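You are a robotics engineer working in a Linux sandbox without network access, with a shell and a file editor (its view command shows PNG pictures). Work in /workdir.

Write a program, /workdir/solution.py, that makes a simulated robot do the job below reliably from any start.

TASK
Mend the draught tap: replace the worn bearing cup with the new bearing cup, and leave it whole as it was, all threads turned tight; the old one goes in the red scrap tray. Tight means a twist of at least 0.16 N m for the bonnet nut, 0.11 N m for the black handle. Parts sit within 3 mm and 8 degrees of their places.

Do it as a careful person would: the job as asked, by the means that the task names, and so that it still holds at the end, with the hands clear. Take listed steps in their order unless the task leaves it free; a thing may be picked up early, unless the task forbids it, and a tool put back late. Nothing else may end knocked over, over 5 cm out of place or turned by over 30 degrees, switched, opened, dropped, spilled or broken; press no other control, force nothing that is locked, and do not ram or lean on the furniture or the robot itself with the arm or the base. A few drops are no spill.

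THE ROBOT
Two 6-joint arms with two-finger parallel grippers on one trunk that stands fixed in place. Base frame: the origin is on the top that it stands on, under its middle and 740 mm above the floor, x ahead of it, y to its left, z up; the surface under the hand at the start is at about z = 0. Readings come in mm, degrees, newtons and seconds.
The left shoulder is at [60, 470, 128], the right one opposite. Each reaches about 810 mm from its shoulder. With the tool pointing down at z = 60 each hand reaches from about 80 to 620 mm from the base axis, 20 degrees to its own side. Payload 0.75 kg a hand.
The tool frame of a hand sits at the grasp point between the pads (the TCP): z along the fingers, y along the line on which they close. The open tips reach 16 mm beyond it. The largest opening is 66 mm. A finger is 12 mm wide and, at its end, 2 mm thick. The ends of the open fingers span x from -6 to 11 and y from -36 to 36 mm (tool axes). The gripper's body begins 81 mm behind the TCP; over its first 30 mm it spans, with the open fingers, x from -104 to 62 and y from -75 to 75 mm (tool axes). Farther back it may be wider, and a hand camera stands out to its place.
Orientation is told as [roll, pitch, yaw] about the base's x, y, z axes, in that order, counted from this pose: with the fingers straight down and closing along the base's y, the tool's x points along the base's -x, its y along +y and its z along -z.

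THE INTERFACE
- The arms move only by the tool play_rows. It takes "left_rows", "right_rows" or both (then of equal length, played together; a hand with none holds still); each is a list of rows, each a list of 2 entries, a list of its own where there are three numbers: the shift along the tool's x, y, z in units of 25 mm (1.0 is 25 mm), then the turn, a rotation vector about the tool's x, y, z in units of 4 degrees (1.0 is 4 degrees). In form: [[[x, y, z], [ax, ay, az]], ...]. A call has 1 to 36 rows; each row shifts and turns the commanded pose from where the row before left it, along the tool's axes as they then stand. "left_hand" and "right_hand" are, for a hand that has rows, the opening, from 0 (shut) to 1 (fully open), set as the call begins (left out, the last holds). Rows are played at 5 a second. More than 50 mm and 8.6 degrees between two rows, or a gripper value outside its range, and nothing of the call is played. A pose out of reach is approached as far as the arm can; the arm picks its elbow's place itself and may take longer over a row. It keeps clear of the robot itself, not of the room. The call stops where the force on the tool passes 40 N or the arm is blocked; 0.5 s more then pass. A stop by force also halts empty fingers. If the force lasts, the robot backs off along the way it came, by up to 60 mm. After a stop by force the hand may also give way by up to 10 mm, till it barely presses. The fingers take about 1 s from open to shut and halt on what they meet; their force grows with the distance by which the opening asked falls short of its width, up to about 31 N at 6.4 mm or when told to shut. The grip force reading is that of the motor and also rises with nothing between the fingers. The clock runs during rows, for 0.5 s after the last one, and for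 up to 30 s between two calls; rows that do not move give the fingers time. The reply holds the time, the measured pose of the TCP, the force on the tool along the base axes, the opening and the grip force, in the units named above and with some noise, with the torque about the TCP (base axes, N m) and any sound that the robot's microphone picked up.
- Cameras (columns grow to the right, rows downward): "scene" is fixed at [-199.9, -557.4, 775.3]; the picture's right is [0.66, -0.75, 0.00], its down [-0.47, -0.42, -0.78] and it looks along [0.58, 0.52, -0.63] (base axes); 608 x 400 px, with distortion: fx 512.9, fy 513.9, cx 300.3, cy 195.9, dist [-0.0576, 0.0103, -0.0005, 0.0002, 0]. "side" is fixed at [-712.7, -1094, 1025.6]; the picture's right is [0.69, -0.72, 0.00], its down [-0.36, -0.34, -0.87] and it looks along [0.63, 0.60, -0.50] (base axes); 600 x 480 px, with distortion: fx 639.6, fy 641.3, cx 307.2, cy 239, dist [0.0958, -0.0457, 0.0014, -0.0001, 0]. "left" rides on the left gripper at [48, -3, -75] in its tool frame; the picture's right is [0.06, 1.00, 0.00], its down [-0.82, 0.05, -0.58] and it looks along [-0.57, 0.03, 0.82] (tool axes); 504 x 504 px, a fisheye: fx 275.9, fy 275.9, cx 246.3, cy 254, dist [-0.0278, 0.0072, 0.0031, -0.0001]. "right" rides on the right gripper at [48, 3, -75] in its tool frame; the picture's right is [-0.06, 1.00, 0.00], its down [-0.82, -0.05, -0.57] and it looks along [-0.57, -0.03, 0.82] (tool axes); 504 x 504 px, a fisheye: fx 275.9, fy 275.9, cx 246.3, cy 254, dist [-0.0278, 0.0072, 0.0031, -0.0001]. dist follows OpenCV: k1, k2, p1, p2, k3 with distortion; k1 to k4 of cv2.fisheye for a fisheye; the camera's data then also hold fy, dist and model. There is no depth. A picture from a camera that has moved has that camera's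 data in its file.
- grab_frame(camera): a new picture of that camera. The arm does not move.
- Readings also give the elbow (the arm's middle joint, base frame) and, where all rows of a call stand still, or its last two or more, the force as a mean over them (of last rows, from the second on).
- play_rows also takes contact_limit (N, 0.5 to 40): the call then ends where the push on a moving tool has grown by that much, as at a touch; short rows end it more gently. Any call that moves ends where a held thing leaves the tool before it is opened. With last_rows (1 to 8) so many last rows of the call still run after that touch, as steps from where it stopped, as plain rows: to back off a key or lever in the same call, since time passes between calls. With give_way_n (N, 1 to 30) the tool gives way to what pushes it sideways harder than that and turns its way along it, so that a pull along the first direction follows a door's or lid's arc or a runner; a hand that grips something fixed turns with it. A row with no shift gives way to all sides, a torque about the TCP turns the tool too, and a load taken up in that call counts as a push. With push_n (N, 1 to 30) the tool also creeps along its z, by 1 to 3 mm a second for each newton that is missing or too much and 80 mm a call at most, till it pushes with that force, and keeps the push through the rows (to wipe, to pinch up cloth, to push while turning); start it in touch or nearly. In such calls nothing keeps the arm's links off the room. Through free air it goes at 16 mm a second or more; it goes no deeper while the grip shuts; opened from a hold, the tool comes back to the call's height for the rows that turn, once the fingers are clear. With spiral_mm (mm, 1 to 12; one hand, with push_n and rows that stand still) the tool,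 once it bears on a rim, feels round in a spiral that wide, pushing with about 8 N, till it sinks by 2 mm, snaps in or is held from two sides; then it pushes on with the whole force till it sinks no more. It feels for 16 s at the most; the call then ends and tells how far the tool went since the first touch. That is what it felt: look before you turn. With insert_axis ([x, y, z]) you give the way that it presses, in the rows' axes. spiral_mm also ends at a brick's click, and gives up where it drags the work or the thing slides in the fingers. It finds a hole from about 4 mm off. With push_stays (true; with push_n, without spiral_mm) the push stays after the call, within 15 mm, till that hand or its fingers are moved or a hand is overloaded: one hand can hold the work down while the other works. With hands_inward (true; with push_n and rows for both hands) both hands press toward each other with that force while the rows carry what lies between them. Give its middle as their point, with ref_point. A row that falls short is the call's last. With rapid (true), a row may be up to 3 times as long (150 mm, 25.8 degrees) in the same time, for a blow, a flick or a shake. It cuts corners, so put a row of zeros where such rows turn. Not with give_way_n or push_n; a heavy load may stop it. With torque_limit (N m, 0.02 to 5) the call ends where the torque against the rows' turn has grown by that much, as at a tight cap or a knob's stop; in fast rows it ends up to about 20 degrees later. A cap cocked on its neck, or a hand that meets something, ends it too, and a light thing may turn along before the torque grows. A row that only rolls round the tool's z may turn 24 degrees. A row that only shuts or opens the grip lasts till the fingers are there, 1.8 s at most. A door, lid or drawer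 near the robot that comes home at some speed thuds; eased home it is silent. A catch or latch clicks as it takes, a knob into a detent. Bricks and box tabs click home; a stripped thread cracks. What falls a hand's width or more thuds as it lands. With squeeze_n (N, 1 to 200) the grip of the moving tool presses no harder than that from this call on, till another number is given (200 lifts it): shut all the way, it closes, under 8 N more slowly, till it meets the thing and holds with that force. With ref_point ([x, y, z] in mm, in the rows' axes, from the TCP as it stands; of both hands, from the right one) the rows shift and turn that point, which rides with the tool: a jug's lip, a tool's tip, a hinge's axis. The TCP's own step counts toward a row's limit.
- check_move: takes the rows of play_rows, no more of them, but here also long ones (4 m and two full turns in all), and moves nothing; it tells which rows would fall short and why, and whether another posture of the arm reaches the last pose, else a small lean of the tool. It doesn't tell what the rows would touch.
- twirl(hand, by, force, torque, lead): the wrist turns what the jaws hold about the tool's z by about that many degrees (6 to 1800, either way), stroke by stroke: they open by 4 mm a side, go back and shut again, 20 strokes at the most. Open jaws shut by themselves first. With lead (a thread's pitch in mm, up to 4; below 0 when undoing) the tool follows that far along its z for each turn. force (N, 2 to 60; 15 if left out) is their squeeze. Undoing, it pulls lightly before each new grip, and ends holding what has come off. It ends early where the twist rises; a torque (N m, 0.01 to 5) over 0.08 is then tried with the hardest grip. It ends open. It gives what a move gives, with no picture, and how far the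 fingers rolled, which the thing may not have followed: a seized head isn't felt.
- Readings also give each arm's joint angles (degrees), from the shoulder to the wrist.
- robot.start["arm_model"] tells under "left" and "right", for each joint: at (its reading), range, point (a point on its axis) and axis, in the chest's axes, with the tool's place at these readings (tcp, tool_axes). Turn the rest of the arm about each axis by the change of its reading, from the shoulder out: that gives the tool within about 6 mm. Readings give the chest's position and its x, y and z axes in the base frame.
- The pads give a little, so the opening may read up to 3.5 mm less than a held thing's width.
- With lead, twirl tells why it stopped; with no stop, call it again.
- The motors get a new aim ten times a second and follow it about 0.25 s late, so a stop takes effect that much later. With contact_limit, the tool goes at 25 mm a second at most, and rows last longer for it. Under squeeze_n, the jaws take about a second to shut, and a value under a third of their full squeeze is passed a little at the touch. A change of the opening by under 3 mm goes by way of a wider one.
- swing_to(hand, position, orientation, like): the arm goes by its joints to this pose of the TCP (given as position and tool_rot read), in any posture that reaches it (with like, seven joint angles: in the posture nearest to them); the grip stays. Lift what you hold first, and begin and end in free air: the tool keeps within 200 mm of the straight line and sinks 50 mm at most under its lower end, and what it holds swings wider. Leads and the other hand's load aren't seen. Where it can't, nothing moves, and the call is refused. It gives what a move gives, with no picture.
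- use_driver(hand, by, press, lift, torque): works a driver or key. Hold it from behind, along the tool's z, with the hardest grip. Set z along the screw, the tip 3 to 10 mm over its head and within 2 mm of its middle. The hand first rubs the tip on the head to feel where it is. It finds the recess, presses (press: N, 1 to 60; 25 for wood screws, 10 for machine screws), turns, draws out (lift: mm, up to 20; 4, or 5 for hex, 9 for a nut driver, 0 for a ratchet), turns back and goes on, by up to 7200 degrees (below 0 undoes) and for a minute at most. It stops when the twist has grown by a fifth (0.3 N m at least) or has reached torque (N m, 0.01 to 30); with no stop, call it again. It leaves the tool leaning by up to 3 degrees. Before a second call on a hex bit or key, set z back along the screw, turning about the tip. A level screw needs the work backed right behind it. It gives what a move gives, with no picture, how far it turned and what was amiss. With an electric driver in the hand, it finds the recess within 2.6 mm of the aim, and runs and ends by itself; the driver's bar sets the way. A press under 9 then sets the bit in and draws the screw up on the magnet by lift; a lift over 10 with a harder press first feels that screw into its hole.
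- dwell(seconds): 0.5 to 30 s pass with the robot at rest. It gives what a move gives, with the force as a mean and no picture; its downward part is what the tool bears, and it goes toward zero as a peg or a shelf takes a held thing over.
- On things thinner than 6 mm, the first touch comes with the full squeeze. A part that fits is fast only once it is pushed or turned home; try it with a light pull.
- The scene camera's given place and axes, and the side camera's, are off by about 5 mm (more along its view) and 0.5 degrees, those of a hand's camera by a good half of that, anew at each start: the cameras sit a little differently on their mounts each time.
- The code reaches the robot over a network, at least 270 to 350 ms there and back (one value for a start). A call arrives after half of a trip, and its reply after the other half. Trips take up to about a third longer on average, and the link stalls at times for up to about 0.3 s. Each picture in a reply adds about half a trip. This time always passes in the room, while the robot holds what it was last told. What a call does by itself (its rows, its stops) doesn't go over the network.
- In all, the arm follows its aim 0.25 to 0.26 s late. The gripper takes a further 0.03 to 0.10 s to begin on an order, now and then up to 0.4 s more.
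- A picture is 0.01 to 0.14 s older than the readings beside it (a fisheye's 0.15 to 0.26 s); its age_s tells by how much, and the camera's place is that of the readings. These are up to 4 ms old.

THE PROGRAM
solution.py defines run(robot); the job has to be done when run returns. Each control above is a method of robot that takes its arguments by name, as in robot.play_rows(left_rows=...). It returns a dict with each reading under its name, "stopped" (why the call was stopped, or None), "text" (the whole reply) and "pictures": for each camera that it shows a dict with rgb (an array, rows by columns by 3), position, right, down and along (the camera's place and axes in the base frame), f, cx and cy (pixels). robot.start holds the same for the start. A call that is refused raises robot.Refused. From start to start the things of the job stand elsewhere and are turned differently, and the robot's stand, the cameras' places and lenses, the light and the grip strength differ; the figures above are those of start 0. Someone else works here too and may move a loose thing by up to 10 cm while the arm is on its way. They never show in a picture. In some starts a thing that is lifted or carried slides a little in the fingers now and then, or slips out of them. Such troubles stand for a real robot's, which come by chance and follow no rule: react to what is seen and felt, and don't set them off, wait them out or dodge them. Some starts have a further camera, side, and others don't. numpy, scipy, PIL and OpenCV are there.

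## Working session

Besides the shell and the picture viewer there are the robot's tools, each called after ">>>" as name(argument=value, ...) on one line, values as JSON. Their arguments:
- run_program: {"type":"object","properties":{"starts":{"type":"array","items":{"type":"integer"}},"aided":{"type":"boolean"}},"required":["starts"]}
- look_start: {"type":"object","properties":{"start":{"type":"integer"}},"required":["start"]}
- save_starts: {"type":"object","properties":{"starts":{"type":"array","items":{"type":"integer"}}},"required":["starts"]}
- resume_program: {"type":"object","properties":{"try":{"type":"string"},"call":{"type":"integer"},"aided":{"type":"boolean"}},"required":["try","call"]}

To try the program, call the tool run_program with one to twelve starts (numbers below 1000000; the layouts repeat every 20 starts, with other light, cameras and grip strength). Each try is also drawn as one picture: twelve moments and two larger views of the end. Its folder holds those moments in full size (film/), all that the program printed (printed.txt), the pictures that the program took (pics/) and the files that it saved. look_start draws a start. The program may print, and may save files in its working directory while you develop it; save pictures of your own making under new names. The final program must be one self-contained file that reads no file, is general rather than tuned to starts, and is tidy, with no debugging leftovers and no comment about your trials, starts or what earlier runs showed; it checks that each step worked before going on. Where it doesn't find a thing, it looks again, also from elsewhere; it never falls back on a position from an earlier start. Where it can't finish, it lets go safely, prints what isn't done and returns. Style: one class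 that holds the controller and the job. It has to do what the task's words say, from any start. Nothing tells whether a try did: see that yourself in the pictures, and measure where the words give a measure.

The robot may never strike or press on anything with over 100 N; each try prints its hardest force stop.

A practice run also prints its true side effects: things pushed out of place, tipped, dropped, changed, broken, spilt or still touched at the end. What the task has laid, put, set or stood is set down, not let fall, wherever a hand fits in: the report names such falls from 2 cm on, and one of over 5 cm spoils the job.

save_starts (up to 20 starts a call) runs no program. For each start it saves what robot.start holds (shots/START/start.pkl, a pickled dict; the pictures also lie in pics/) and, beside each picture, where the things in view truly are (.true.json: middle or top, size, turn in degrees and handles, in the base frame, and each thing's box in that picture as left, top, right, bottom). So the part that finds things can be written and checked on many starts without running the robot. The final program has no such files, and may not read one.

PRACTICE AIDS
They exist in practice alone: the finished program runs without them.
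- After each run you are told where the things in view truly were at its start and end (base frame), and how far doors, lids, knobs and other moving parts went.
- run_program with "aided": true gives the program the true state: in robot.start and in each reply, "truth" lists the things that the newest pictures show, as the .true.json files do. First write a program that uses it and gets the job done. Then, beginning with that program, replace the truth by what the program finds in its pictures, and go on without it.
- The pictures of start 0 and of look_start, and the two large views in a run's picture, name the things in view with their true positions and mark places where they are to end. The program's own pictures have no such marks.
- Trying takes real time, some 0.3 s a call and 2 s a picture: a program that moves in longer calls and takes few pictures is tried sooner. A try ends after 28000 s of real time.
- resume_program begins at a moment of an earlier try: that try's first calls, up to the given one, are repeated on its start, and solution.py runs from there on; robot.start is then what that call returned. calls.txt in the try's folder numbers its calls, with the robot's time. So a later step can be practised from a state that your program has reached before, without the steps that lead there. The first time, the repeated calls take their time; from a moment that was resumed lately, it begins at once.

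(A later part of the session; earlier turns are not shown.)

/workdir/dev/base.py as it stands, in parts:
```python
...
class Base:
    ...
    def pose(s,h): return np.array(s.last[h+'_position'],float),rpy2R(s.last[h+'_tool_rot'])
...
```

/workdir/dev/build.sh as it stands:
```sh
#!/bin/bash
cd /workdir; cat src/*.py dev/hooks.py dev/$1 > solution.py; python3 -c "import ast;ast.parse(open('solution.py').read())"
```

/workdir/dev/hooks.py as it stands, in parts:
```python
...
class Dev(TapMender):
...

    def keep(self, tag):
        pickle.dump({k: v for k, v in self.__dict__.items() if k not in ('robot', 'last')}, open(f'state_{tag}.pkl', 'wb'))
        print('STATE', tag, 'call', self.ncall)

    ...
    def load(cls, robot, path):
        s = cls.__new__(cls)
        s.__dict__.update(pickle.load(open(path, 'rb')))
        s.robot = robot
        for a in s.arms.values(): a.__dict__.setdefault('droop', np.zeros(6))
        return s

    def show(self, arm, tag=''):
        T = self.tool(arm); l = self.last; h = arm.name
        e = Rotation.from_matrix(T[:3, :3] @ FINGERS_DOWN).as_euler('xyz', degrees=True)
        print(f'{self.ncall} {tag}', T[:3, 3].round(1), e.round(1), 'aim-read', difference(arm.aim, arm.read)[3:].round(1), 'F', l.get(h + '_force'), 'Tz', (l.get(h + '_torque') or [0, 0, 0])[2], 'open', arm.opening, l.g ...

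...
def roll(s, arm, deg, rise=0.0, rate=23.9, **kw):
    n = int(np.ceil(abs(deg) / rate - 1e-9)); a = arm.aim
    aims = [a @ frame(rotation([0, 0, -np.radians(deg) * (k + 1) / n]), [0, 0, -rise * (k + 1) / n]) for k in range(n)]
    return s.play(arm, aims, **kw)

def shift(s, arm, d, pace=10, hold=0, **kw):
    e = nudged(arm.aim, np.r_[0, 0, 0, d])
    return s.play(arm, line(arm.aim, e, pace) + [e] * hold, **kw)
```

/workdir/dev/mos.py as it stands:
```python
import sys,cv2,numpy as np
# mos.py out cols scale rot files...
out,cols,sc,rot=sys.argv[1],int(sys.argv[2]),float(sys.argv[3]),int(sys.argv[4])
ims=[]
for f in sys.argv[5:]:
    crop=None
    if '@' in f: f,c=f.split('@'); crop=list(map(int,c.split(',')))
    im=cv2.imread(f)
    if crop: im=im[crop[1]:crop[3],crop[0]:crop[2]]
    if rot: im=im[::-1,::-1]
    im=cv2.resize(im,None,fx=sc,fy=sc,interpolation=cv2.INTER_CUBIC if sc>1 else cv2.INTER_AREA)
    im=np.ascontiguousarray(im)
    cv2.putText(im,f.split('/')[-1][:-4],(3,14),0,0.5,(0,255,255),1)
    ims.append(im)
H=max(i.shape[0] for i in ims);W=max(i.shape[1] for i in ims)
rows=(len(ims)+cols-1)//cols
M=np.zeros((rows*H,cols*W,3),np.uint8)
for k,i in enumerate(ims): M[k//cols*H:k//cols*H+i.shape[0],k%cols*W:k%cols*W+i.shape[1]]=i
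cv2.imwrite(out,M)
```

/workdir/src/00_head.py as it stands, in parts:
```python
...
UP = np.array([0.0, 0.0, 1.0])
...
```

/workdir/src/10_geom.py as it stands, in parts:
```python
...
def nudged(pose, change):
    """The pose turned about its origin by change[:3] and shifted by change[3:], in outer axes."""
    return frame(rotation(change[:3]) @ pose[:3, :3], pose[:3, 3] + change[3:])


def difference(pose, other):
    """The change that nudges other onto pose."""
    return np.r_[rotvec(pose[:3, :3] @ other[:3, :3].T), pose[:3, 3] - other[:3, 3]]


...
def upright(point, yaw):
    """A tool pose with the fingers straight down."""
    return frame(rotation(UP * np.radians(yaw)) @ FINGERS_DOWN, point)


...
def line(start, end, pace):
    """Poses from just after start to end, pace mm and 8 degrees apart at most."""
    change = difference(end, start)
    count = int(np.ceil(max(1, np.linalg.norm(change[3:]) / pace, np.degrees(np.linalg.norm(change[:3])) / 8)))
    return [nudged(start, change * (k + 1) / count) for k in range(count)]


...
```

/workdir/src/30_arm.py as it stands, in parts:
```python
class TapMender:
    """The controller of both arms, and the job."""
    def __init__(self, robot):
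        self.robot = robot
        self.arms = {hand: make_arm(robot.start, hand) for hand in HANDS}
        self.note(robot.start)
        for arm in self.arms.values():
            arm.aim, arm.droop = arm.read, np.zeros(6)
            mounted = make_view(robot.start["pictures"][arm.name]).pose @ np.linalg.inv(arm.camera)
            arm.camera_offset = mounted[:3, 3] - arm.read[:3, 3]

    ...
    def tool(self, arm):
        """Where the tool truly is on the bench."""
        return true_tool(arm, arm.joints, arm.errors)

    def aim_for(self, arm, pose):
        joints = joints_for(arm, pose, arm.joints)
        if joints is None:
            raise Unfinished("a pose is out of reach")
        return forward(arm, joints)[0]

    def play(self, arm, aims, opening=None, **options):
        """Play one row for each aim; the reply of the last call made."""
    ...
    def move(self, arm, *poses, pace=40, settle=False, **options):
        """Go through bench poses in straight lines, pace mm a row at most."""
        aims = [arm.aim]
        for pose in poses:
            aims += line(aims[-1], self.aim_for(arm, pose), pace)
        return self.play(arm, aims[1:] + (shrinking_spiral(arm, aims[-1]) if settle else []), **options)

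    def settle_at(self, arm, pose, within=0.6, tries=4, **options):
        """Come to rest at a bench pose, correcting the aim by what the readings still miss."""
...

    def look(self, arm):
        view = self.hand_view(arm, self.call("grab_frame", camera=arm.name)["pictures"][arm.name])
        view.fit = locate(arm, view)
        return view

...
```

>>> resume_program(try="runs/008_start0", call=82, aided=true)

```text
start 0: the program ran to its end; ended at 250 s after 51 calls; force stops 0; side effects: tap bonnet is still touched; picture: runs/009_start0/film.png
truly, at the start (base frame, mm): new bearing cup middle [401.0, -24.0, 9.0], turned 54.0 degrees; brass collar middle [345.0, 70.0, 130.0], turned -90.0 degrees; bonnet nut middle [345.0, 70.0, 109.0], turned -90.0 degrees; black handle middle [345.0, 70.0, 174.0], turned -90.0 degrees; tap scrap top [208.0, -101.0, 4.0], turned 129.0 degrees; red scrap tray middle [208.0, -101.0, 14.0], turned 129.0 degrees; peg board middle [345.0, 320.0, 16.0], turned -90.0 degrees; leaflet middle [595.0, -271.0, 133.0], turned -100.0 degrees
truly, at the end (base frame, mm): ball lever middle [345.0, 70.0, 111.0], turned -87.0 degrees; new bearing cup middle [401.0, -24.0, 9.0], turned 54.0 degrees; friction washer middle [345.0, 70.0, 116.0], turned -85.0 degrees; brass collar middle [155.0, 169.0, 6.0], turned -90.0 degrees; bonnet nut middle [344.0, 72.0, 123.0], turned 145.0 degrees; black handle middle [158.0, 240.0, 38.0], turned 8.0 degrees; tap scrap top [208.0, -101.0, 4.0], turned 129.0 degrees; red scrap tray middle [208.0, -101.0, 14.0], turned 129.0 degrees; peg board middle [345.0, 320.0, 16.0], turned -90.0 degrees; leaflet middle [595.0, -271.0, 133.0], turned -100.0 degrees
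 aim-read [0.7 0.2 6.6] F [1.3, -0.6, -0.8] Tz 0.05 open 66.1 0.1 q6 -164
109 shut [  0.2  -0.3 116.8] [  0.   -0.1 135.7] aim-read [1.7 0.5 6.6] F [0.7, -2.8, 1.1] Tz 0.03 open 33.0 31.3 q6 -165
110 roll [  0.1  -0.4 118.4] [ -0.1   0.  104.6] aim-read [1.7 0.7 6.4] F [-0.1, -0.1, -2.1] Tz -0.12 open 33.0 31.4 q6 164
{'name': 'bonnet nut', 'centre': [345.0, 70.0, 110.0], 'size': [34.0, 34.0, 31.0], 'yaw': -121.0, 'tilt': 0, 'foot_top_z': [95.0, 126.0]}
112 pull [  0.1  -0.4 118.7] [  0.1  -0.6 105. ] aim-read [ 1.7  0.7 18.2] F [-0.1, 2.0, -18.2] Tz -0.07 open 33.0 31.6 q6 164
115 back [  0.7  -1.1 117.8] [ -0.    0.  137.2] aim-read [1.1 1.4 7. ] F [2.1, -3.9, 0.5] Tz 0.04 open 49.8 0.1 q6 -163
116 shut [  0.5  -0.4 117.9] [ -0.1  -0.1 136.3] aim-read [1.3 0.7 7. ] F [2.6, -2.9, 1.0] Tz 0.08 open 33.4 31.5 q6 -164
117 roll [  0.1  -0.8 119.1] [ -0.   -0.1 105.4] aim-read [1.7 1.2 7.2] F [0.0, 0.6, -1.2] Tz -0.07 open 33.4 31.4 q6 165
{'name': 'bonnet nut', 'centre': [345.0, 70.0, 112.0], 'size': [34.0, 34.0, 31.0], 'yaw': -152.0, 'tilt': 0, 'foot_top_z': [96.0, 127.0]}
119 pull [  0.2  -0.7 119.4] [  0.2  -0.6 106. ] aim-read [ 1.6  1.2 19. ] F [-0.8, 1.6, -18.4] Tz -0.1 open 33.4 30.3 q6 165
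122 back [ -0.1  -0.  116.5] [ -0.   -0.5 136.5] aim-read [1.9 0.5 9.9] F [1.3, -1.9, -1.7] Tz 0.06 open 50.3 0.1 q6 -164
123 shut [  0.6  -0.8 116.8] [ -0.2  -0.1 136.1] aim-read [1.2 1.3 9.5] F [2.6, -5.0, -0.1] Tz 0.05 open 33.1 31.4 q6 -165
124 roll [  0.4  -0.9 118.1] [  0.   -0.2 105. ] aim-read [1.3 1.5 9.6] F [1.2, -1.1, -2.5] Tz -0.12 open 33.1 31.3 q6 164
{'name': 'bonnet nut', 'centre': [345.0, 70.0, 113.0], 'size': [34.0, 34.0, 31.0], 'yaw': 177.0, 'tilt': 0, 'foot_top_z': [98.0, 129.0]}
126 pull [  0.1  -0.2 119.2] [  0.1  -0.3 105.4] aim-read [ 1.6  0.8 20.6] F [1.0, -0.3, -19.9] Tz -0.02 open 33.2 30.9 q6 165
129 back [  0.6  -0.3 119.4] [ -0.3  -0.2 136.3] aim-read [1.1 0.9 8.3] F [3.1, -1.8, -0.3] Tz 0.06 open 49.9 0.0 q6 -164
130 shut [  0.9  -1.1 119.7] [ -0.1   0.1 136.1] aim-read [0.8 1.7 8. ] F [1.9, -4.6, 0.1] Tz -0.02 open 32.7 30.6 q6 -165
131 roll [  0.4  -1.2 120.5] [ -0.1  -0.  104.7] aim-read [1.3 1.8 8.6] F [1.2, -2.0, -0.4] Tz -0.01 open 32.7 31.6 q6 164
{'name': 'bonnet nut', 'centre': [345.0, 70.0, 114.0], 'size': [34.0, 34.0, 31.0], 'yaw': 145.0, 'tilt': 0, 'foot_top_z': [99.0, 130.0]}
133 pull [ -0.9   0.4 129.1] [  0.2  -0.8 105.2] aim-read [ 2.6  0.2 12.2] F [-1.5, 2.2, -2.9] Tz -0.08 open 32.7 31.1 q6 165
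STATE nutfree call 133
```

```bash
cd /workdir && head -c 4500 $(ls -d runs/* | tail -1)/printed.txt
```

```text
  settle [  0.    0.5 142.5] n=2 miss [-0.58 -0.17  0.29  0.01  0.42  0.18] droop [-1.19 -0.75  0.33  2.31  0.74  7.85]
85 shut [ -0.1   0.1 142.5] [ 0.6  0.3 -0.1] aim-read [2.4 0.7 7.8] F [0.4, -0.1, -0.2] Tz -0.02 open 19.6 31.2 q6 59
87 pull [ -1.    1.3 151.2] [ 1.   0.5 -0.1] aim-read [ 3.3 -0.5 11.2] F [-1.6, 3.8, -2.3] Tz 0.0 open 19.6 31.4 q6 59
{'name': 'brass collar', 'centre': [344.0, 72.0, 139.0], 'size': [20.0, 20.0, 12.0], 'yaw': -90.0, 'tilt': 1, 'foot_top_z': [133.0, 145.0]}
89 up [ -0.7   1.4 183.8] [ 0.8  0.4 -0.1] aim-read [ 3.  -0.6  8.6] F [-4.0, 5.0, -3.3] Tz -0.02 open 19.6 31.1 q6 59
{'name': 'brass collar', 'centre': [344.0, 71.0, 172.0], 'size': [20.0, 20.0, 12.0], 'yaw': -90.0, 'tilt': 0, 'foot_top_z': [166.0, 178.0]} {'name': 'ball lever', 'centre': [345.0, 70.0, 111.0], 'size': [16.0, 16.0, 78.0], 'yaw': -87.0, 'tilt': 0, 'foot_top_z': [72.0, 150.0]}
STATE collar_up call 90
91 over [-189.4   99.6   48.3] [ 0.3  0.2 -0.2] aim-read [-0.7  0.4 -3.2] F [0.9, -0.4, 1.0] Tz -0.03 open 19.6 31.2 q6 77
  [93 t=163.3] play_rows {'contact_limit': 4} | left joints allow a turn about the tool's z of: [250.0, -90.0] stopped in row 10 (left hand): the force on the tool changed by as much as was asked; the commanded pose now lies on the row's line, as far along as the tool got
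93 down [-189.1   99.7   17.4] [ 0.1 -0.  -0.2] aim-read [0. 0. 0.] F [1.1, 0.1, 1.5] Tz 0.01 open 19.6 31.1 q6 78
{'name': 'brass collar', 'centre': [155.0, 169.0, 6.0], 'size': [20.0, 20.0, 12.0], 'yaw': -90.0, 'tilt': 0, 'foot_top_z': [0.0, 12.0]}
95 open [-190.1  100.7   17.5] [0.4 0.2 0. ] aim-read [ 1.  -0.9 -0.1] F [-0.6, 1.5, 0.0] Tz 0.01 open 50.4 0.0 q6 78
{'name': 'brass collar', 'centre': [155.0, 169.0, 6.0], 'size': [20.0, 20.0, 12.0], 'yaw': -90.0, 'tilt': 0, 'foot_top_z': [0.0, 12.0]}
  settle [  0.   0. 150.] n=3 miss [ 0.03  0.05  0.19 -0.09 -0.45  0.31] droop [-0.76 -0.91 -0.03  0.13 -0.8   6.49]
  settle [  0.   0. 118.] n=4 miss [ 0.03  0.05 -0.1  -0.69  0.86  0.21] droop [-0.61 -0.76 -0.02  1.15  1.14  5.62]
STATE nut call 107
108 back [  1.2   0.  116.8] [ -0.2  -0.  136.5] aim-read [0.7 0.2 6.6] F [1.3, -0.6, -0.8] Tz 0.05 open 66.1 0.1 q6 -164
109 shut [  0.2  -0.3 116.8] [  0.   -0.1 135.7] aim-read [1.7 0.5 6.6] F [0.7, -2.8, 1.1] Tz 0.03 open 33.0 31.3 q6 -165
110 roll [  0.1  -0.4 118.4] [ -0.1   0.  104.6] aim-read [1.7 0.7 6.4] F [-0.1, -0.1, -2.1] Tz -0.12 open 33.0 31.4 q6 164
{'name': 'bonnet nut', 'centre': [345.0, 70.0, 110.0], 'size': [34.0, 34.0, 31.0], 'yaw': -121.0, 'tilt': 0, 'foot_top_z': [95.0, 126.0]}
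112 pull [  0.1  -0.4 118.7] [  0.1  -0.6 105. ] aim-read [ 1.7  0.7 18.2] F [-0.1, 2.0, -18.2] Tz -0.07 open 33.0 31.6 q6 164
115 back [  0.7  -1.1 117.8] [ -0.    0.  137.2] aim-read [1.1 1.4 7. ] F [2.1, -3.9, 0.5] Tz 0.04 open 49.8 0.1 q6 -163
116 shut [  0.5  -0.4 117.9] [ -0.1  -0.1 136.3] aim-read [1.3 0.7 7. ] F [2.6, -2.9, 1.0] Tz 0.08 open 33.4 31.5 q6 -164
117 roll [  0.1  -0.8 119.1] [ -0.   -0.1 105.4] aim-read [1.7 1.2 7.2] F [0.0, 0.6, -1.2] Tz -0.07 open 33.4 31.4 q6 165
{'name': 'bonnet nut', 'centre': [345.0, 70.0, 112.0], 'size': [34.0, 34.0, 31.0], 'yaw': -152.0, 'tilt': 0, 'foot_top_z': [96.0, 127.0]}
119 pull [  0.2  -0.7 119.4] [  0.2  -0.6 106. ] aim-read [ 1.6  1.2 19. ] F [-0.8, 1.6, -18.4] Tz -0.1 open 33.4 30.3 q6 165
122 back [ -0.1  -0.  116.5] [ -0.   -0.5 136.5] aim-read [1.9 0.5 9.9] F [1.3, -1.9, -1.7] Tz 0.06 open 50.3 0.1 q6 -164
123 shut [  0.6  -0.8 116.8] [ -0.2  -0.1 136.1] aim-read [1.2 1.3 9.5] F [2.6, -5.0, -0.1] Tz 0.05 open 33.1 31.4 q6 -165
124 roll [  0.4  -0.9 118.1] [  0.   -0.2 105. ] aim-read [1.3 1.5 9.6] F [1.2, -1.1, -2.5] Tz -0.12 open 33.1 31.3 q6 164
{'name': 'bonnet nut', 'centre': [345.0, 70.0, 113.0], 'size': [34.0, 34.0, 31.0], 'yaw': 177.0, 'tilt': 0, 'foot_top_z': [98.0, 129.0]}
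126 pull [  0.1  -0.2 119.2] [  0.1  -0.3 105.4] aim-read [ 1.6  0.8 20.6] F [1.0, -0.3, -19.9] Tz -0.02 open 33.2 30.9 q6 165
129 back [  0.6  -0.3 119.4] [ -0.3  -0.2 136.3] aim-read [1.1 0.9 8.3] F [3.1, -1.8, -0.3] Tz 0.06 open 49.9 0.0 q6 -164
130 shut [  0.9  -1.1 119.7] [ -0.1   0.1 136.1] aim-read [0.8 1.7 8. ] F [1.9, -4.6, 0.1] Tz -0.02 open 32.7 30.6 q6 -165
131 roll [  0.4  -1.2 120.5] [ -0.1  -0.  104.7] aim-read [1.3 1.8 8.6] F [1.2, -2.0, -0.4] Tz -0.01 open 32.7 31.6 q6 164
{'name': 'bonnet nut', 'centre': [345.0, 70.0, 114.0], 'size': [34.0, 34.0, 31.0], 'yaw': 145.0, 'tilt': 0, 'foot_top_z': [99.0, 130.0]}
133 pull [ -0.9   0.4 129.1] [
```

```bash
cd /workdir && cat > dev/x2.py <<'EOF'


def run(robot):
    s = Dev.load(robot, '/workdir/runs/009_start0/state_nutfree.pkl'); arm = s.work; h = arm.name
    shift(s, arm, [0, 0, 45], pace=6); s.look(arm, 'up'); print(s.T['bonnet nut'])
    s.keep('nut_up')
    s.move(arm, upright([-130, 30, 190], 0), upright([-150, 30, 50], 0)); s.show(arm, 'over'); s.look(arm, 'over')
    r = shift(s, arm, [0, 0, -45], pace=4, contact_limit=4); s.show(arm, 'down'); s.look(arm, 'down'); print(s.T['bonnet nut'])
    s.play(arm, [arm.aim], opening=60); s.show(arm, 'open')
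    shift(s, arm, [0, 0, 40], pace=20); s.look(arm, 'left'); print(s.T['bonnet nut'])
    s.move(arm, upright([-150, 30, 190], 0), upright([0, 0, 190], 0), opening=66); s.look(arm, 'bare')
    s.settle_at(arm, upright([0, 0, 150], 0), 1.5); s.look(arm, 'bare')
    s.settle_at(arm, upright([0, 0, 130], 0), 1.5); s.look(arm, 'bare')
    s.keep('bare')
    for t in s.T.values(): print(t)
    P = upright([0, 0, 150], -90); s.move(arm, P, P); s.look(arm, 'bare')
    P = upright([0, 30, 110], -90); s.move(arm, P, P); s.look(arm, 'bare')
    P = upright([0, 45, 90], -90); s.move(arm, P, P); s.look(arm, 'bare')
EOF
dev/build.sh x2.py
```

```text
(no output)
```

>>> resume_program(try="runs/009_start0", call=133, aided=true)

```text
start 0: the program ran to its end; ended at 284 s after 21 calls; force stops 0; side effects: none; picture: runs/010_start0/film.png
truly, at the start (base frame, mm): new bearing cup middle [401.0, -24.0, 9.0], turned 54.0 degrees; brass collar middle [345.0, 70.0, 130.0], turned -90.0 degrees; bonnet nut middle [345.0, 70.0, 109.0], turned -90.0 degrees; black handle middle [345.0, 70.0, 174.0], turned -90.0 degrees; tap scrap top [208.0, -101.0, 4.0], turned 129.0 degrees; red scrap tray middle [208.0, -101.0, 14.0], turned 129.0 degrees; peg board middle [345.0, 320.0, 16.0], turned -90.0 degrees; leaflet middle [595.0, -271.0, 133.0], turned -100.0 degrees
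truly, at the end (base frame, mm): ball lever middle [345.0, 70.0, 111.0], turned -87.0 degrees; new bearing cup middle [401.0, -24.0, 9.0], turned 54.0 degrees; friction washer middle [345.0, 70.0, 115.0], turned -85.0 degrees; brass collar middle [154.0, 169.0, 6.0], turned -90.0 degrees; bonnet nut middle [196.0, 98.0, 16.0], turned 41.0 degrees; black handle middle [158.0, 240.0, 38.0], turned 8.0 degrees; worn bearing cup middle [345.0, 70.0, 103.0], turned -85.0 degrees; tap scrap top [208.0, -101.0, 4.0], turned 129.0 degrees; peg board middle [345.0, 320.0, 16.0], turned -90.0 degrees; red scrap tray middle [208.0, -101.0, 14.0], turned 129.0 degrees; leaflet middle [595.0, -271.0, 133.0], turned -100.0 degrees
75
  [138 t=259.5] play_rows {'contact_limit': 4} | left joints allow a turn about the tool's z of: [250.0, -100.0] stopped in row 11 (left hand): the force on the tool changed by as much as was asked; the commanded pose now lies on the row's line, as far along as the tool got
138 down [-148.5   28.3   20.5] [-0.3 -0.1 -0.1] aim-read [0. 0. 0.] F [-0.3, 0.7, -0.9] Tz 0.02 open 33.2 30.6 q6 75
{'name': 'bonnet nut', 'centre': [196.0, 98.0, 16.0], 'size': [34.0, 34.0, 31.0], 'yaw': 41.0, 'tilt': 0, 'foot_top_z': [0.0, 31.0]}
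140 open [-148.3   28.2   20.6] [-0.3 -0.1 -0.1] aim-read [0. 0. 0.] F [-0.3, 0.6, 1.6] Tz 0.02 open 60.1 0.0 q6 75
{'name': 'bonnet nut', 'centre': [196.0, 98.0, 16.0], 'size': [34.0, 34.0, 31.0], 'yaw': 41.0, 'tilt': 0, 'foot_top_z': [0.0, 31.0]}
  settle [  0.   0. 150.] n=1 miss [ 0.34  0.17  0.03 -0.09 -0.96 -1.82] droop [-0.38 -0.64  0.    1.06  0.19  3.8 ]
  settle [  0.   0. 130.] n=1 miss [ 0.14  0.16 -0.06 -0.71  0.31  0.28] droop [-0.28 -0.53 -0.04  0.35  0.49  4.08]
STATE bare call 148
{'name': 'new bearing cup', 'centre': [401.0, -24.0, 9.0], 'size': [18.0, 18.0, 17.0], 'yaw': 54.0, 'tilt': 0, 'foot_top_z': [0.0, 17.0]}
{'name': 'brass collar', 'centre': [154.0, 169.0, 6.0], 'size': [20.0, 20.0, 12.0], 'yaw': -90.0, 'tilt': 0, 'foot_top_z': [0.0, 12.0]}
{'name': 'bonnet nut', 'centre': [196.0, 98.0, 16.0], 'size': [34.0, 34.0, 31.0], 'yaw': 41.0, 'tilt': 0, 'foot_top_z': [0.0, 31.0]}
{'name': 'black handle', 'centre': [158.0, 240.0, 38.0], 'size': [26.0, 26.0, 75.0], 'yaw': 8.0, 'tilt': 0, 'foot_top_z': [0.0, 75.0]}
{'name': 'tap scrap', 'top': [208.0, -101.0, 4.0], 'size': [114.0, 84.0], 'yaw': 129.0}
{'name': 'peg board', 'centre': [345.0, 320.0, 16.0], 'size': [200.0, 150.0, 31.0], 'yaw': -90.0, 'tilt': 0, 'foot_top_z': [0.0, 31.0]}
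{'name': 'red scrap tray', 'centre': [208.0, -101.0, 14.0], 'size': [120.0, 90.0, 28.0], 'yaw': 129.0, 'tilt': 0, 'foot_top_z': [0.0, 28.0]}
{'name': 'leaflet', 'centre': [595.0, -271.0, 133.0], 'size': [420.0, 193.0, 265.0], 'yaw': -100.0, 'tilt': 0, 'foot_top_z': [0.0, 265.0]}
{'name': 'ball lever', 'centre': [345.0, 70.0, 111.0], 'size': [16.0, 16.0, 78.0], 'yaw': -87.0, 'tilt': 0, 'foot_top_z': [72.0, 150.0]}
{'name': 'friction washer', 'centre': [345.0, 70.0, 115.0], 'size': [22.0, 22.0, 7.0], 'yaw': -85.0, 'tilt': 1, 'foot_top_z': [112.0, 119.0]}
{'name': 'worn bearing cup', 'centre': [345.0, 70.0, 103.0], 'size': [18.0, 18.0, 17.0], 'yaw': -85.0, 'tilt': 1, 'foot_top_z': [95.0, 112.0]}
```

```bash
cd /workdir && cd $(ls -d runs/* | tail -1); head -c 1200 printed.txt; ls v*.png; python3 ../../dev/mos.py ../../dev/a.png 3 2 1 $(for f in v*_bare.png; do echo $f@125,100,375,350; done); python3 ../../dev/mos.py ../../dev/b.png 2 2 1 $(for f in v*_up.png v*_over.png v*down.png v*left.png; do echo $f@125,100,375,350; done)
```

```text
{'name': 'bonnet nut', 'centre': [345.0, 69.0, 166.0], 'size': [34.0, 34.0, 31.0], 'yaw': 147.0, 'tilt': 1, 'foot_top_z': [150.0, 182.0]}
STATE nut_up call 135
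136 over [-148.5   28.2   52.9] [-0.2 -0.1 -0.1] aim-read [-1.6  1.8 -2.9] F [1.4, 0.1, 0.7] Tz -0.03 open 33.2 31.1 q6 75
  [138 t=259.5] play_rows {'contact_limit': 4} | left joints allow a turn about the tool's z of: [250.0, -100.0] stopped in row 11 (left hand): the force on the tool changed by as much as was asked; the commanded pose now lies on the row's line, as far along as the tool got
138 down [-148.5   28.3   20.5] [-0.3 -0.1 -0.1] aim-read [0. 0. 0.] F [-0.3, 0.7, -0.9] Tz 0.02 open 33.2 30.6 q6 75
{'name': 'bonnet nut', 'centre': [196.0, 98.0, 16.0], 'size': [34.0, 34.0, 31.0], 'yaw': 41.0, 'tilt': 0, 'foot_top_z': [0.0, 31.0]}
140 open [-148.3   28.2   20.6] [-0.3 -0.1 -0.1] aim-read [0. 0. 0.] F [-0.3, 0.6, 1.6] Tz 0.02 open 60.1 0.0 q6 75
{'name': 'bonnet nut', 'centre': [196.0, 98.0, 16.0], 'size': [34.0, 34.0, 31.0], 'yaw': 41.0, 'tilt': 0, 'foot_top_z': [0.0, 31.0]}
  settle [  0.   0. 150.] n=1 miss [ 0.34  0.17  0.03 -0.09 -0.96 -1.82] droop [-0.38 -0.64  0.    1.06  0.19  3.8 ]
  settle [  0.   0. 130.]v135_up.png
v137_over.png
v139_down.png
v142_left.png
v144_bare.png
v146_bare.png
v148_bare.png
v150_bare.png
v152_bare.png
v154_bare.png
```

View /workdir/dev/a.png

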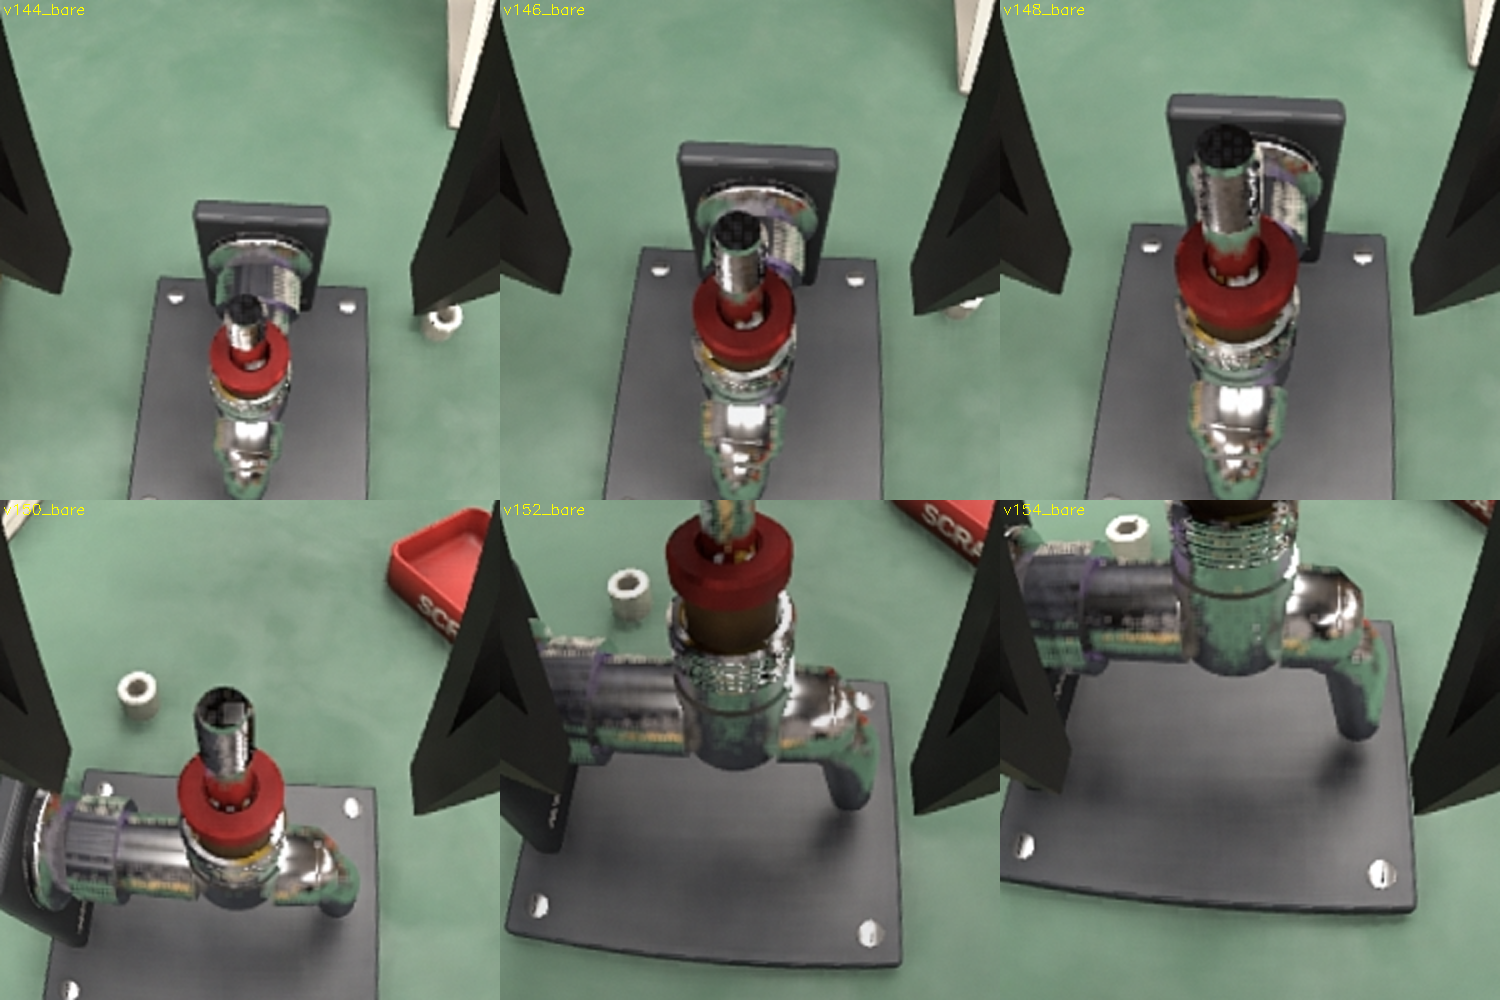

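View /workdir/dev/b.png

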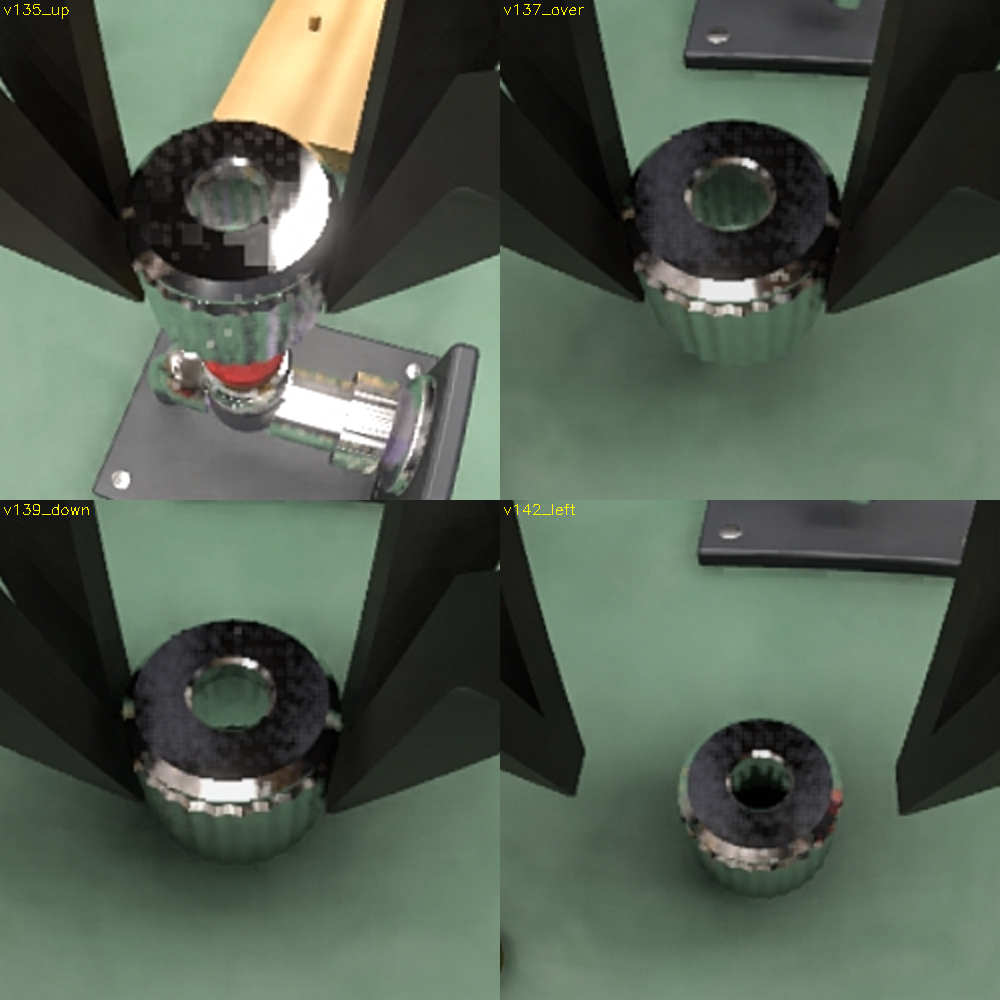

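```bash
cd /workdir && cat > dev/x2.py <<'EOF'


def trial(s, arm, name, foot, off, yaw=0, limit=5):
    # foot: TCP height minus the part's foot height
    s.settle_at(arm, upright([off[0], off[1], 150 + foot + 12], yaw), 0.5)
    shift(s, arm, [0, 0, -15], pace=4); a = s.tool(arm)[:3, 3] - [0, 0, 150 + foot]
    r = shift(s, arm, [0, 0, -22], pace=2.5, contact_limit=limit); b = s.tool(arm)[:3, 3] - [0, 0, 150 + foot]
    print('TRIAL', name, off, 'before', a.round(1), 'after', b.round(1), 'stopped', bool(r['stopped']), r[arm.name + '_force'])
    s.look(arm, 'tr'); print('    ', s.T[name]['centre'], s.T[name]['tilt'], s.T['ball lever']['centre'], s.T['ball lever']['tilt'])
    s.move(arm, upright([off[0], off[1], 150 + foot + 18], yaw), pace=8)

def run(robot):
    s = Dev.load(robot, '/workdir/runs/010_start0/state_bare.pkl'); arm = s.work; h = arm.name
    s.settle_at(arm, upright([0, 0, 127], 0)); z = s.tool(arm)[2, 3]
    s.play(arm, [arm.aim], opening=0); s.show(arm, 'shut'); s.look(arm, 'shut')
    shift(s, arm, [0, 0, 55], pace=6); s.look(arm, 'up'); print(s.T['friction washer'])
    for off in ((0, 0), (0, 1.5), (0, 2.5), (2.5, 0)):
        trial(s, arm, 'friction washer', z - 112, off)
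    s.keep('washer_up')
    s.move(arm, upright([-110, 110, 190], 0), upright([-110, 110, 45], 0)); s.show(arm, 'over'); s.look(arm, 'over')
    r = shift(s, arm, [0, 0, -45], pace=4, contact_limit=4); s.show(arm, 'down'); s.look(arm, 'down'); print(s.T['friction washer'])
    s.play(arm, [arm.aim], opening=50); s.show(arm, 'open')
    shift(s, arm, [0, 0, 40], pace=20); s.look(arm, 'left'); print(s.T['friction washer'])
    s.move(arm, upright([-110, 110, 190], 0), upright([0, 0, 190], 0), opening=66); s.look(arm, 'cup')
    s.settle_at(arm, upright([0, 0, 150], 0), 1.5); s.look(arm, 'cup')
    s.settle_at(arm, upright([0, 0, 121.5], 0)); s.look(arm, 'cup'); z = s.tool(arm)[2, 3]
    s.play(arm, [arm.aim], opening=0); s.show(arm, 'shut'); s.look(arm, 'shut')
    shift(s, arm, [0, 0, 75], pace=6); s.look(arm, 'up'); print(s.T['worn bearing cup'], z)
    s.keep('cup_up')
    for off in ((0, 0), (0, 1), (0, 2), (1, 0), (2, 0), (-2, 0)):
        trial(s, arm, 'worn bearing cup', z - 95, off)
EOF
dev/build.sh x2.py
```

```text
(no output)
```

>>> resume_program(try="runs/010_start0", call=148, aided=true)

```text
start 0: the program ran to its end; ended at 495 s after 91 calls; force stops 0; side effects: tap cup worn is still touched; picture: runs/011_start0/film.png
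truly, at the start (base frame, mm): new bearing cup middle [401.0, -24.0, 9.0], turned 54.0 degrees; brass collar middle [345.0, 70.0, 130.0], turned -90.0 degrees; bonnet nut middle [345.0, 70.0, 109.0], turned -90.0 degrees; black handle middle [345.0, 70.0, 174.0], turned -90.0 degrees; tap scrap top [208.0, -101.0, 4.0], turned 129.0 degrees; red scrap tray middle [208.0, -101.0, 14.0], turned 129.0 degrees; peg board middle [345.0, 320.0, 16.0], turned -90.0 degrees; leaflet middle [595.0, -271.0, 133.0], turned -100.0 degrees
truly, at the end (base frame, mm): ball lever middle [345.0, 70.0, 111.0], turned -90.0 degrees; new bearing cup middle [401.0, -24.0, 9.0], turned 54.0 degrees; friction washer middle [239.0, 178.0, 4.0], turned -88.0 degrees; brass collar middle [154.0, 169.0, 6.0], turned -90.0 degrees; bonnet nut middle [196.0, 98.0, 16.0], turned 41.0 degrees; black handle middle [158.0, 240.0, 38.0], turned 8.0 degrees; worn bearing cup middle [342.0, 71.0, 178.0], turned -88.0 degrees; tap scrap top [208.0, -101.0, 4.0], turned 129.0 degrees; red scrap tray middle [208.0, -101.0, 14.0], turned 129.0 degrees; peg board middle [345.0, 320.0, 16.0], turned -90.0 degrees; leaflet middle [595.0, -271.0, 133.0], turned -100.0 degrees
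ettle [  0.    0.  187.9] n=2 miss [ 0.22  0.26  0.02 -0.23  0.18 -0.15] droop [-1.08 -0.76  0.09  1.15 -1.07  6.18]
  [203 t=404.3] play_rows {'contact_limit': 5} | left joints allow a turn about the tool's z of: [230.0, -110.0] stopped in row 6 (left hand): the force on the tool changed by as much as was asked; the commanded pose now lies on the row's line, as far along as the tool got
TRIAL worn bearing cup (0, 0) before [ 1.3 -1.9  0.1] after [-0.1  0.6  1.7] stopped True [-3.8, 6.3, -3.2]
     [345.0, 70.0, 160.0] 1 [345.0, 70.0, 111.0] 0
  settle [  0.    1.  187.9] n=4 miss [-0.35 -0.18  0.3   0.37 -0.2   0.46] droop [-0.64 -0.53  0.21 -0.37  1.33  2.71]
TRIAL worn bearing cup (0, 1) before [ 0.6 -0.4 -1.9] after [  0.4   0.4 -24.2] stopped False [2.9, -4.6, 1.2]
     [345.0, 71.0, 134.0] 0 [345.0, 70.0, 111.0] 0
  settle [  0.    2.  187.9] n=4 miss [ 0.04  0.05  0.21  0.17 -0.5  -1.55] droop [-0.67 -0.61  0.17 -0.19  1.34  2.52]
TRIAL worn bearing cup (0, 2) before [ 0.9  0.9 -0.1] after [  1.    0.9 -20.2] stopped False [2.6, -2.4, 1.7]
     [346.0, 71.0, 137.0] 1 [345.0, 71.0, 111.0] 1
  settle [  1.    0.  187.9] n=1 miss [ 0.04  0.05  0.21 -0.12  0.09 -0.46] droop [-0.64 -0.57  0.32 -0.31  1.43  2.06]
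  [224 t=459.8] play_rows {'contact_limit': 5} | left joints allow a turn about the tool's z of: [230.0, -110.0] stopped in row 5 (left hand): the force on the tool changed by as much as was asked; the commanded pose now lies on the row's line, as far along as the tool got
TRIAL worn bearing cup (1, 0) before [ 2.5 -2.2 -0.1] after [ 1.2 -0.1  0.2] stopped True [-3.2, 5.6, -2.7]
     [347.0, 70.0, 159.0] 1 [345.0, 70.0, 111.0] 0
  settle [  2.    0.  187.9] n=4 miss [ 0.14 -0.04  0.41 -0.6  -0.08 -0.86] droop [-0.67 -0.58 -0.07 -0.11  0.5   1.11]
  [232 t=481.6] play_rows {'contact_limit': 5} | left joints allow a turn about the tool's z of: [230.0, -110.0] stopped in row 5 (left hand): the force on the tool changed by as much as was asked; the commanded pose now lies on the row's line, as far along as the tool got
TRIAL worn bearing cup (2, 0) before [ 3.8 -2.1  0. ] after [2.6 0.2 0.1] stopped True [-2.0, 3.1, -1.0]
     [348.0, 70.0, 159.0] 1 [345.0, 70.0, 111.0] 1
  settle [ -2.    0.  187.9] n=1 miss [-0.18  0.05 -0.09 -0.06  0.19  0.16] droop [-0.79 -0.55 -0.13 -0.16  0.69  1.27]
TRIAL worn bearing cup (-2, 0) before [-1.1 -1.6 -2.2] after [ -1.6  -1.1 -24.3] stopped False [3.6, -4.9, 0.9]
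     [344.0, 69.0, 134.0] 0 [344.0, 70.0, 111.0] 1
```

```bash
cd /workdir && cd $(ls -d runs/* | tail -1); grep -v '^  \[' printed.txt | cut -c1-200; ls v*.png
```

```text
  settle [  0.   0. 127.] n=1 miss [ 0.23  0.26 -0.16 -0.03 -0.29 -0.22] droop [-0.12 -0.35 -0.15  0.32  0.2   3.87]
150 shut [ -1.2   1.2 127. ] [-0.1  0.1  0.2] aim-read [ 1.5 -0.7  4.1] F [-2.3, 3.7, 0.5] Tz 0.03 open 20.6 31.2 q6 60
{'name': 'friction washer', 'centre': [345.0, 70.0, 168.0], 'size': [22.0, 22.0, 7.0], 'yaw': -87.0, 'tilt': 1, 'foot_top_z': [164.0, 172.0]}
  settle [  0.    0.  177.2] n=2 miss [ 0.06 -0.15 -0.09 -0.09  0.29 -0.15] droop [-0.25 -0.57 -0.    0.04  0.77  4.77]
TRIAL friction washer (0, 0) before [ 0.9 -1.3 -0.4] after [  1.   -1.4 -20. ] stopped False [2.3, -3.1, 1.2]
     [347.0, 69.0, 134.0] 2 [346.0, 70.0, 111.0] 2
  settle [  0.    1.5 177.2] n=4 miss [-0.32 -0.38 -0.29  0.7  -1.11  1.64] droop [-0.32 -0.66 -0.17 -0.47 -0.68  4.64]
TRIAL friction washer (0, 1.5) before [ 0.1  0.9 -1. ] after [  0.3   0.6 -20.7] stopped False [2.5, -2.0, 1.9]
     [346.0, 71.0, 133.0] 2 [345.0, 70.0, 111.0] 1
  settle [  0.    2.5 177.2] n=3 miss [-0.05  0.04  0.11  0.21  0.19 -0.05] droop [-0.43 -0.64  0.07  0.16  0.59  3.58]
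TRIAL friction washer (0, 2.5) before [ 0.5  1.3 -1.1] after [  0.4   1.7 -21.8] stopped False [1.5, -2.8, 1.8]
     [346.0, 72.0, 132.0] 2 [345.0, 71.0, 111.0] 2
  settle [  2.5   0.  177.2] n=2 miss [-0.05  0.04 -0.29  0.13 -0.41  0.42] droop [-0.29 -0.57  0.02  0.71  0.37  2.12]
TRIAL friction washer (2.5, 0) before [ 3.2 -1.  -0.1] after [2.1 1.1 1.5] stopped True [-4.2, 5.4, -2.6]
     [348.0, 71.0, 155.0] 2 [345.0, 70.0, 111.0] 0
STATE washer_up call 180
181 over [-106.8  108.3   51.8] [-0.4 -0.3  0. ] aim-read [-3.2  1.7 -6.9] F [1.2, -0.9, 1.5] Tz 0.01 open 20.6 31.0 q6 64
183 down [-106.9  108.    15.1] [-0.5 -0.4  0.1] aim-read [0. 0. 0.] F [2.0, -4.1, 0.2] Tz -0.05 open 20.6 31.0 q6 64
{'name': 'friction washer', 'centre': [239.0, 178.0, 4.0], 'size': [22.0, 22.0, 7.0], 'yaw': -87.0, 'tilt': 2, 'foot_top_z': [0.0, 8.0]}
185 open [-107.3  109.1   15.1] [-0.3 -0.3  0. ] aim-read [ 0.4 -1.1  0. ] F [1.3, -2.4, 0.0] Tz -0.04 open 49.4 0.0 q6 64
{'name': 'friction washer', 'centre': [239.0, 178.0, 4.0], 'size': [22.0, 22.0, 7.0], 'yaw': -88.0, 'tilt': 0, 'foot_top_z': [0.0, 7.0]}
  settle [  0.   0. 150.] n=2 miss [-0.16  0.04  0.22 -0.24 -1.18  0.67] droop [-0.91 -0.82  0.32  2.24 -1.59  6.95]
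  settle [  0.    0.  121.5] n=2 miss [-0.26  0.03 -0.47  0.14  0.08  0.67] droop [-1.07 -0.76  0.08  1.71 -1.94  6.38]
196 shut [ -0.   -0.4 121. ] [ 0.2 -0.1  0.5] aim-read [ 1.6 -1.5  6.3] F [2.6, -2.2, 1.5] Tz -0.02 open 16.9 31.3 q6 60
{'name': 'worn bearing cup', 'centre': [345.0, 70.0, 176.0], 'size': [18.0, 18.0, 17.0], 'yaw': -87.0, 'tilt': 0, 'foot_top_z': [167.0, 184.0]} 120.87877271556822
STATE cup_up call 199
  settle [  0.    0.  187.9] n=2 miss [ 0.22  0.26  0.02 -0.23  0.18 -0.15] droop [-1.08 -0.76  0.09  1.15 -1.07  6.18]
TRIAL worn bearing cup (0, 0) before [ 1.3 -1.9  0.1] after [-0.1  0.6  1.7] stopped True [-3.8, 6.3, -3.2]
     [345.0, 70.0, 160.0] 1 [345.0, 70.0, 111.0] 0
  settle [  0.    1.  187.9] n=4 miss [-0.35 -0.18  0.3   0.37 -0.2   0.46] droop [-0.64 -0.53  0.21 -0.37  1.33  2.71]
TRIAL worn bearing cup (0, 1) before [ 0.6 -0.4 -1.9] after [  0.4   0.4 -24.2] stopped False [2.9, -4.6, 1.2]
     [345.0, 71.0, 134.0] 0 [345.0, 70.0, 111.0] 0
  settle [  0.    2.  187.9] n=4 miss [ 0.04  0.05  0.21  0.17 -0.5  -1.55] droop [-0.67 -0.61  0.17 -0.19  1.34  2.52]
TRIAL worn bearing cup (0, 2) before [ 0.9  0.9 -0.1] after [  1.    0.9 -20.2] stopped False [2.6, -2.4, 1.7]
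     [346.0, 71.0, 137.0] 1 [345.0, 71.0, 111.0] 1
  settle [  1.    0.  187.9] n=1 miss [ 0.04  0.05  0.21 -0.12  0.09 -0.46] droop [-0.64 -0.57  0.32 -0.31  1.43  2.06]
TRIAL worn bearing cup (1, 0) before [ 2.5 -2.2 -0.1] after [ 1.2 -0.1  0.2] stopped True [-3.2, 5.6, -2.7]
     [347.0, 70.0, 159.0] 1 [345.0, 70.0, 111.0] 0
  settle [  2.    0.  187.9] n=4 miss [ 0.14 -0.04  0.41 -0.6  -0.08 -0.86] droop [-0.67 -0.58 -0.07 -0.11  0.5   1.11]
TRIAL worn bearing cup (2, 0) before [ 3.8 -2.1  0. ] after [2.6 0.2 0.1] stopped True [-2.0, 3.1, -1.0]
     [348.0, 70.0, 159.0] 1 [345.0, 70.0, 111.0] 1
  settle [ -2.    0.  187.9] n=1 miss [-0.18  0.05 -0.09 -0.06  0.19  0.16] droop [-0.79 -0.55 -0.13 -0.16  0.69  1.27]
TRIAL worn bearing cup (-2, 0) before [-1.1 -1.6 -2.2] after [ -1.6  -1.1 -24.3] stopped False [3.6, -4.9, 0.9]
     [344.0, 69.0, 134.0] 0 [344.0, 70.0, 111.0] 1
v151_shut.png
v153_up.png
v158_tr.png
v166_tr.png
v173_tr.png
v179_tr.png
v182_over.png
v184_down.png
v187_left.png
v189_cup.png
v192_cup.png
v195_cup.png
v197_shut.png
v199_up.png
v204_tr.png
v212_tr.png
v220_tr.png
v225_tr.png
v233_tr.png
v238_tr.png
```

```bash
cd /workdir && python3 - <<'EOF'
s=open('src/30_arm.py').read()
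s=s.replace('''    def look(self, arm):''','''    def lower_to(self, arm, pose, heights=(20, 10, 4, 0), **options):
        """Come down on a bench pose from above in steps, each of which corrects what the one before missed."""
        self.settle_at(arm, nudged(pose, np.r_[0, 0, 0, UP * heights[0]]), **options)
        offset = arm.droop + arm.drag
        for step, height in enumerate(heights[1:]):
            goal = self.aim_for(arm, nudged(pose, np.r_[0, 0, 0, UP * height]))
            self.play(arm, line(arm.aim, nudged(goal, offset), 5))
            miss = difference(goal, arm.read)
            offset = offset + miss * [0.3, 0.3, 0.3, 0.8, 0.8, 0.6]
            if step == 1:
                arm.drag = offset - arm.droop
        return miss

    def look(self, arm):''')
s=s.replace("arm.aim, arm.droop = arm.read, np.zeros(6)","arm.aim, arm.droop, arm.drag = arm.read, np.zeros(6), np.zeros(6)")
open('src/30_arm.py','w').write(s)
s=open('dev/hooks.py').read()
s=s.replace('''    def keep(self, tag):''','''    def lower_to(self, arm, pose, *a, **k):
        m = TapMender.lower_to(self, arm, pose, *a, **k)
        print(f'  lower {pose[:3,3].round(1)} miss', m * [57, 57, 57, 1, 1, 1], 'drag', arm.drag * [57, 57, 57, 1, 1, 1])
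        return m

    def keep(self, tag):''')
s=s.replace("a.__dict__.setdefault('droop', np.zeros(6))","a.__dict__.setdefault('droop', np.zeros(6)); a.__dict__.setdefault('drag', np.zeros(6))")
open('dev/hooks.py','w').write(s)
EOF
cat > dev/x2.py <<'EOF'


def tpos(s, name): return np.array(s.T[name]['centre']) - [345, 70, 0]

def fetch(s, arm, name, z, op):
    p = tpos(s, name)
    s.move(arm, upright([0, 0, 190], 0), upright([p[0], p[1], 190], 0), upright([p[0], p[1], z + 60], 0), opening=op); s.look(arm, 'above')
    p = tpos(s, name)
    s.lower_to(arm, upright([p[0], p[1], z], 0)); s.look(arm, 'around'); zz = s.tool(arm)[2, 3]
    s.play(arm, [arm.aim], opening=0); s.show(arm, 'shut')
    s.move(arm, upright([p[0], p[1], 150 + zz + 25], 0), upright([-20, 0, 150 + zz + 25], 0)); s.look(arm, 'held'); print(s.T[name], s.tool(arm)[:3, 3])
    return zz

def put(s, arm, name, foot, seat):
    s.lower_to(arm, upright([0, 0, 150 + foot + 2], 0))
    r = shift(s, arm, [0, 0, seat - 150 - 14], pace=4, contact_limit=6); s.show(arm, 'down'); s.look(arm, 'down'); print(s.T[name], 'foot', s.tool(arm)[2, 3] - foot)

def run(robot):
    s = Dev.load(robot, '/workdir/runs/011_start0/state_cup_up.pkl'); arm = s.work; h = arm.name
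    put(s, arm, 'worn bearing cup', 120.9 - 95, 95)
    s.play(arm, [arm.aim], opening=45); s.look(arm, 'let'); print(s.T['worn bearing cup'])
    z = fetch(s, arm, 'friction washer', 18, 45)
    put(s, arm, 'friction washer', z, 112)
    s.play(arm, [arm.aim], opening=45); s.look(arm, 'let'); print(s.T['friction washer'])
    z = fetch(s, arm, 'bonnet nut', 24, 60)
    put(s, arm, 'bonnet nut', z, 97)
    s.keep('nut_on')
    for k in range(9):
        roll(s, arm, -24); s.show(arm, 'roll')
    s.look(arm, 'x'); print(s.T['bonnet nut'])
    s.keep('nut_on2')
EOF
dev/build.sh x2.py
```

```text
(no output)
```

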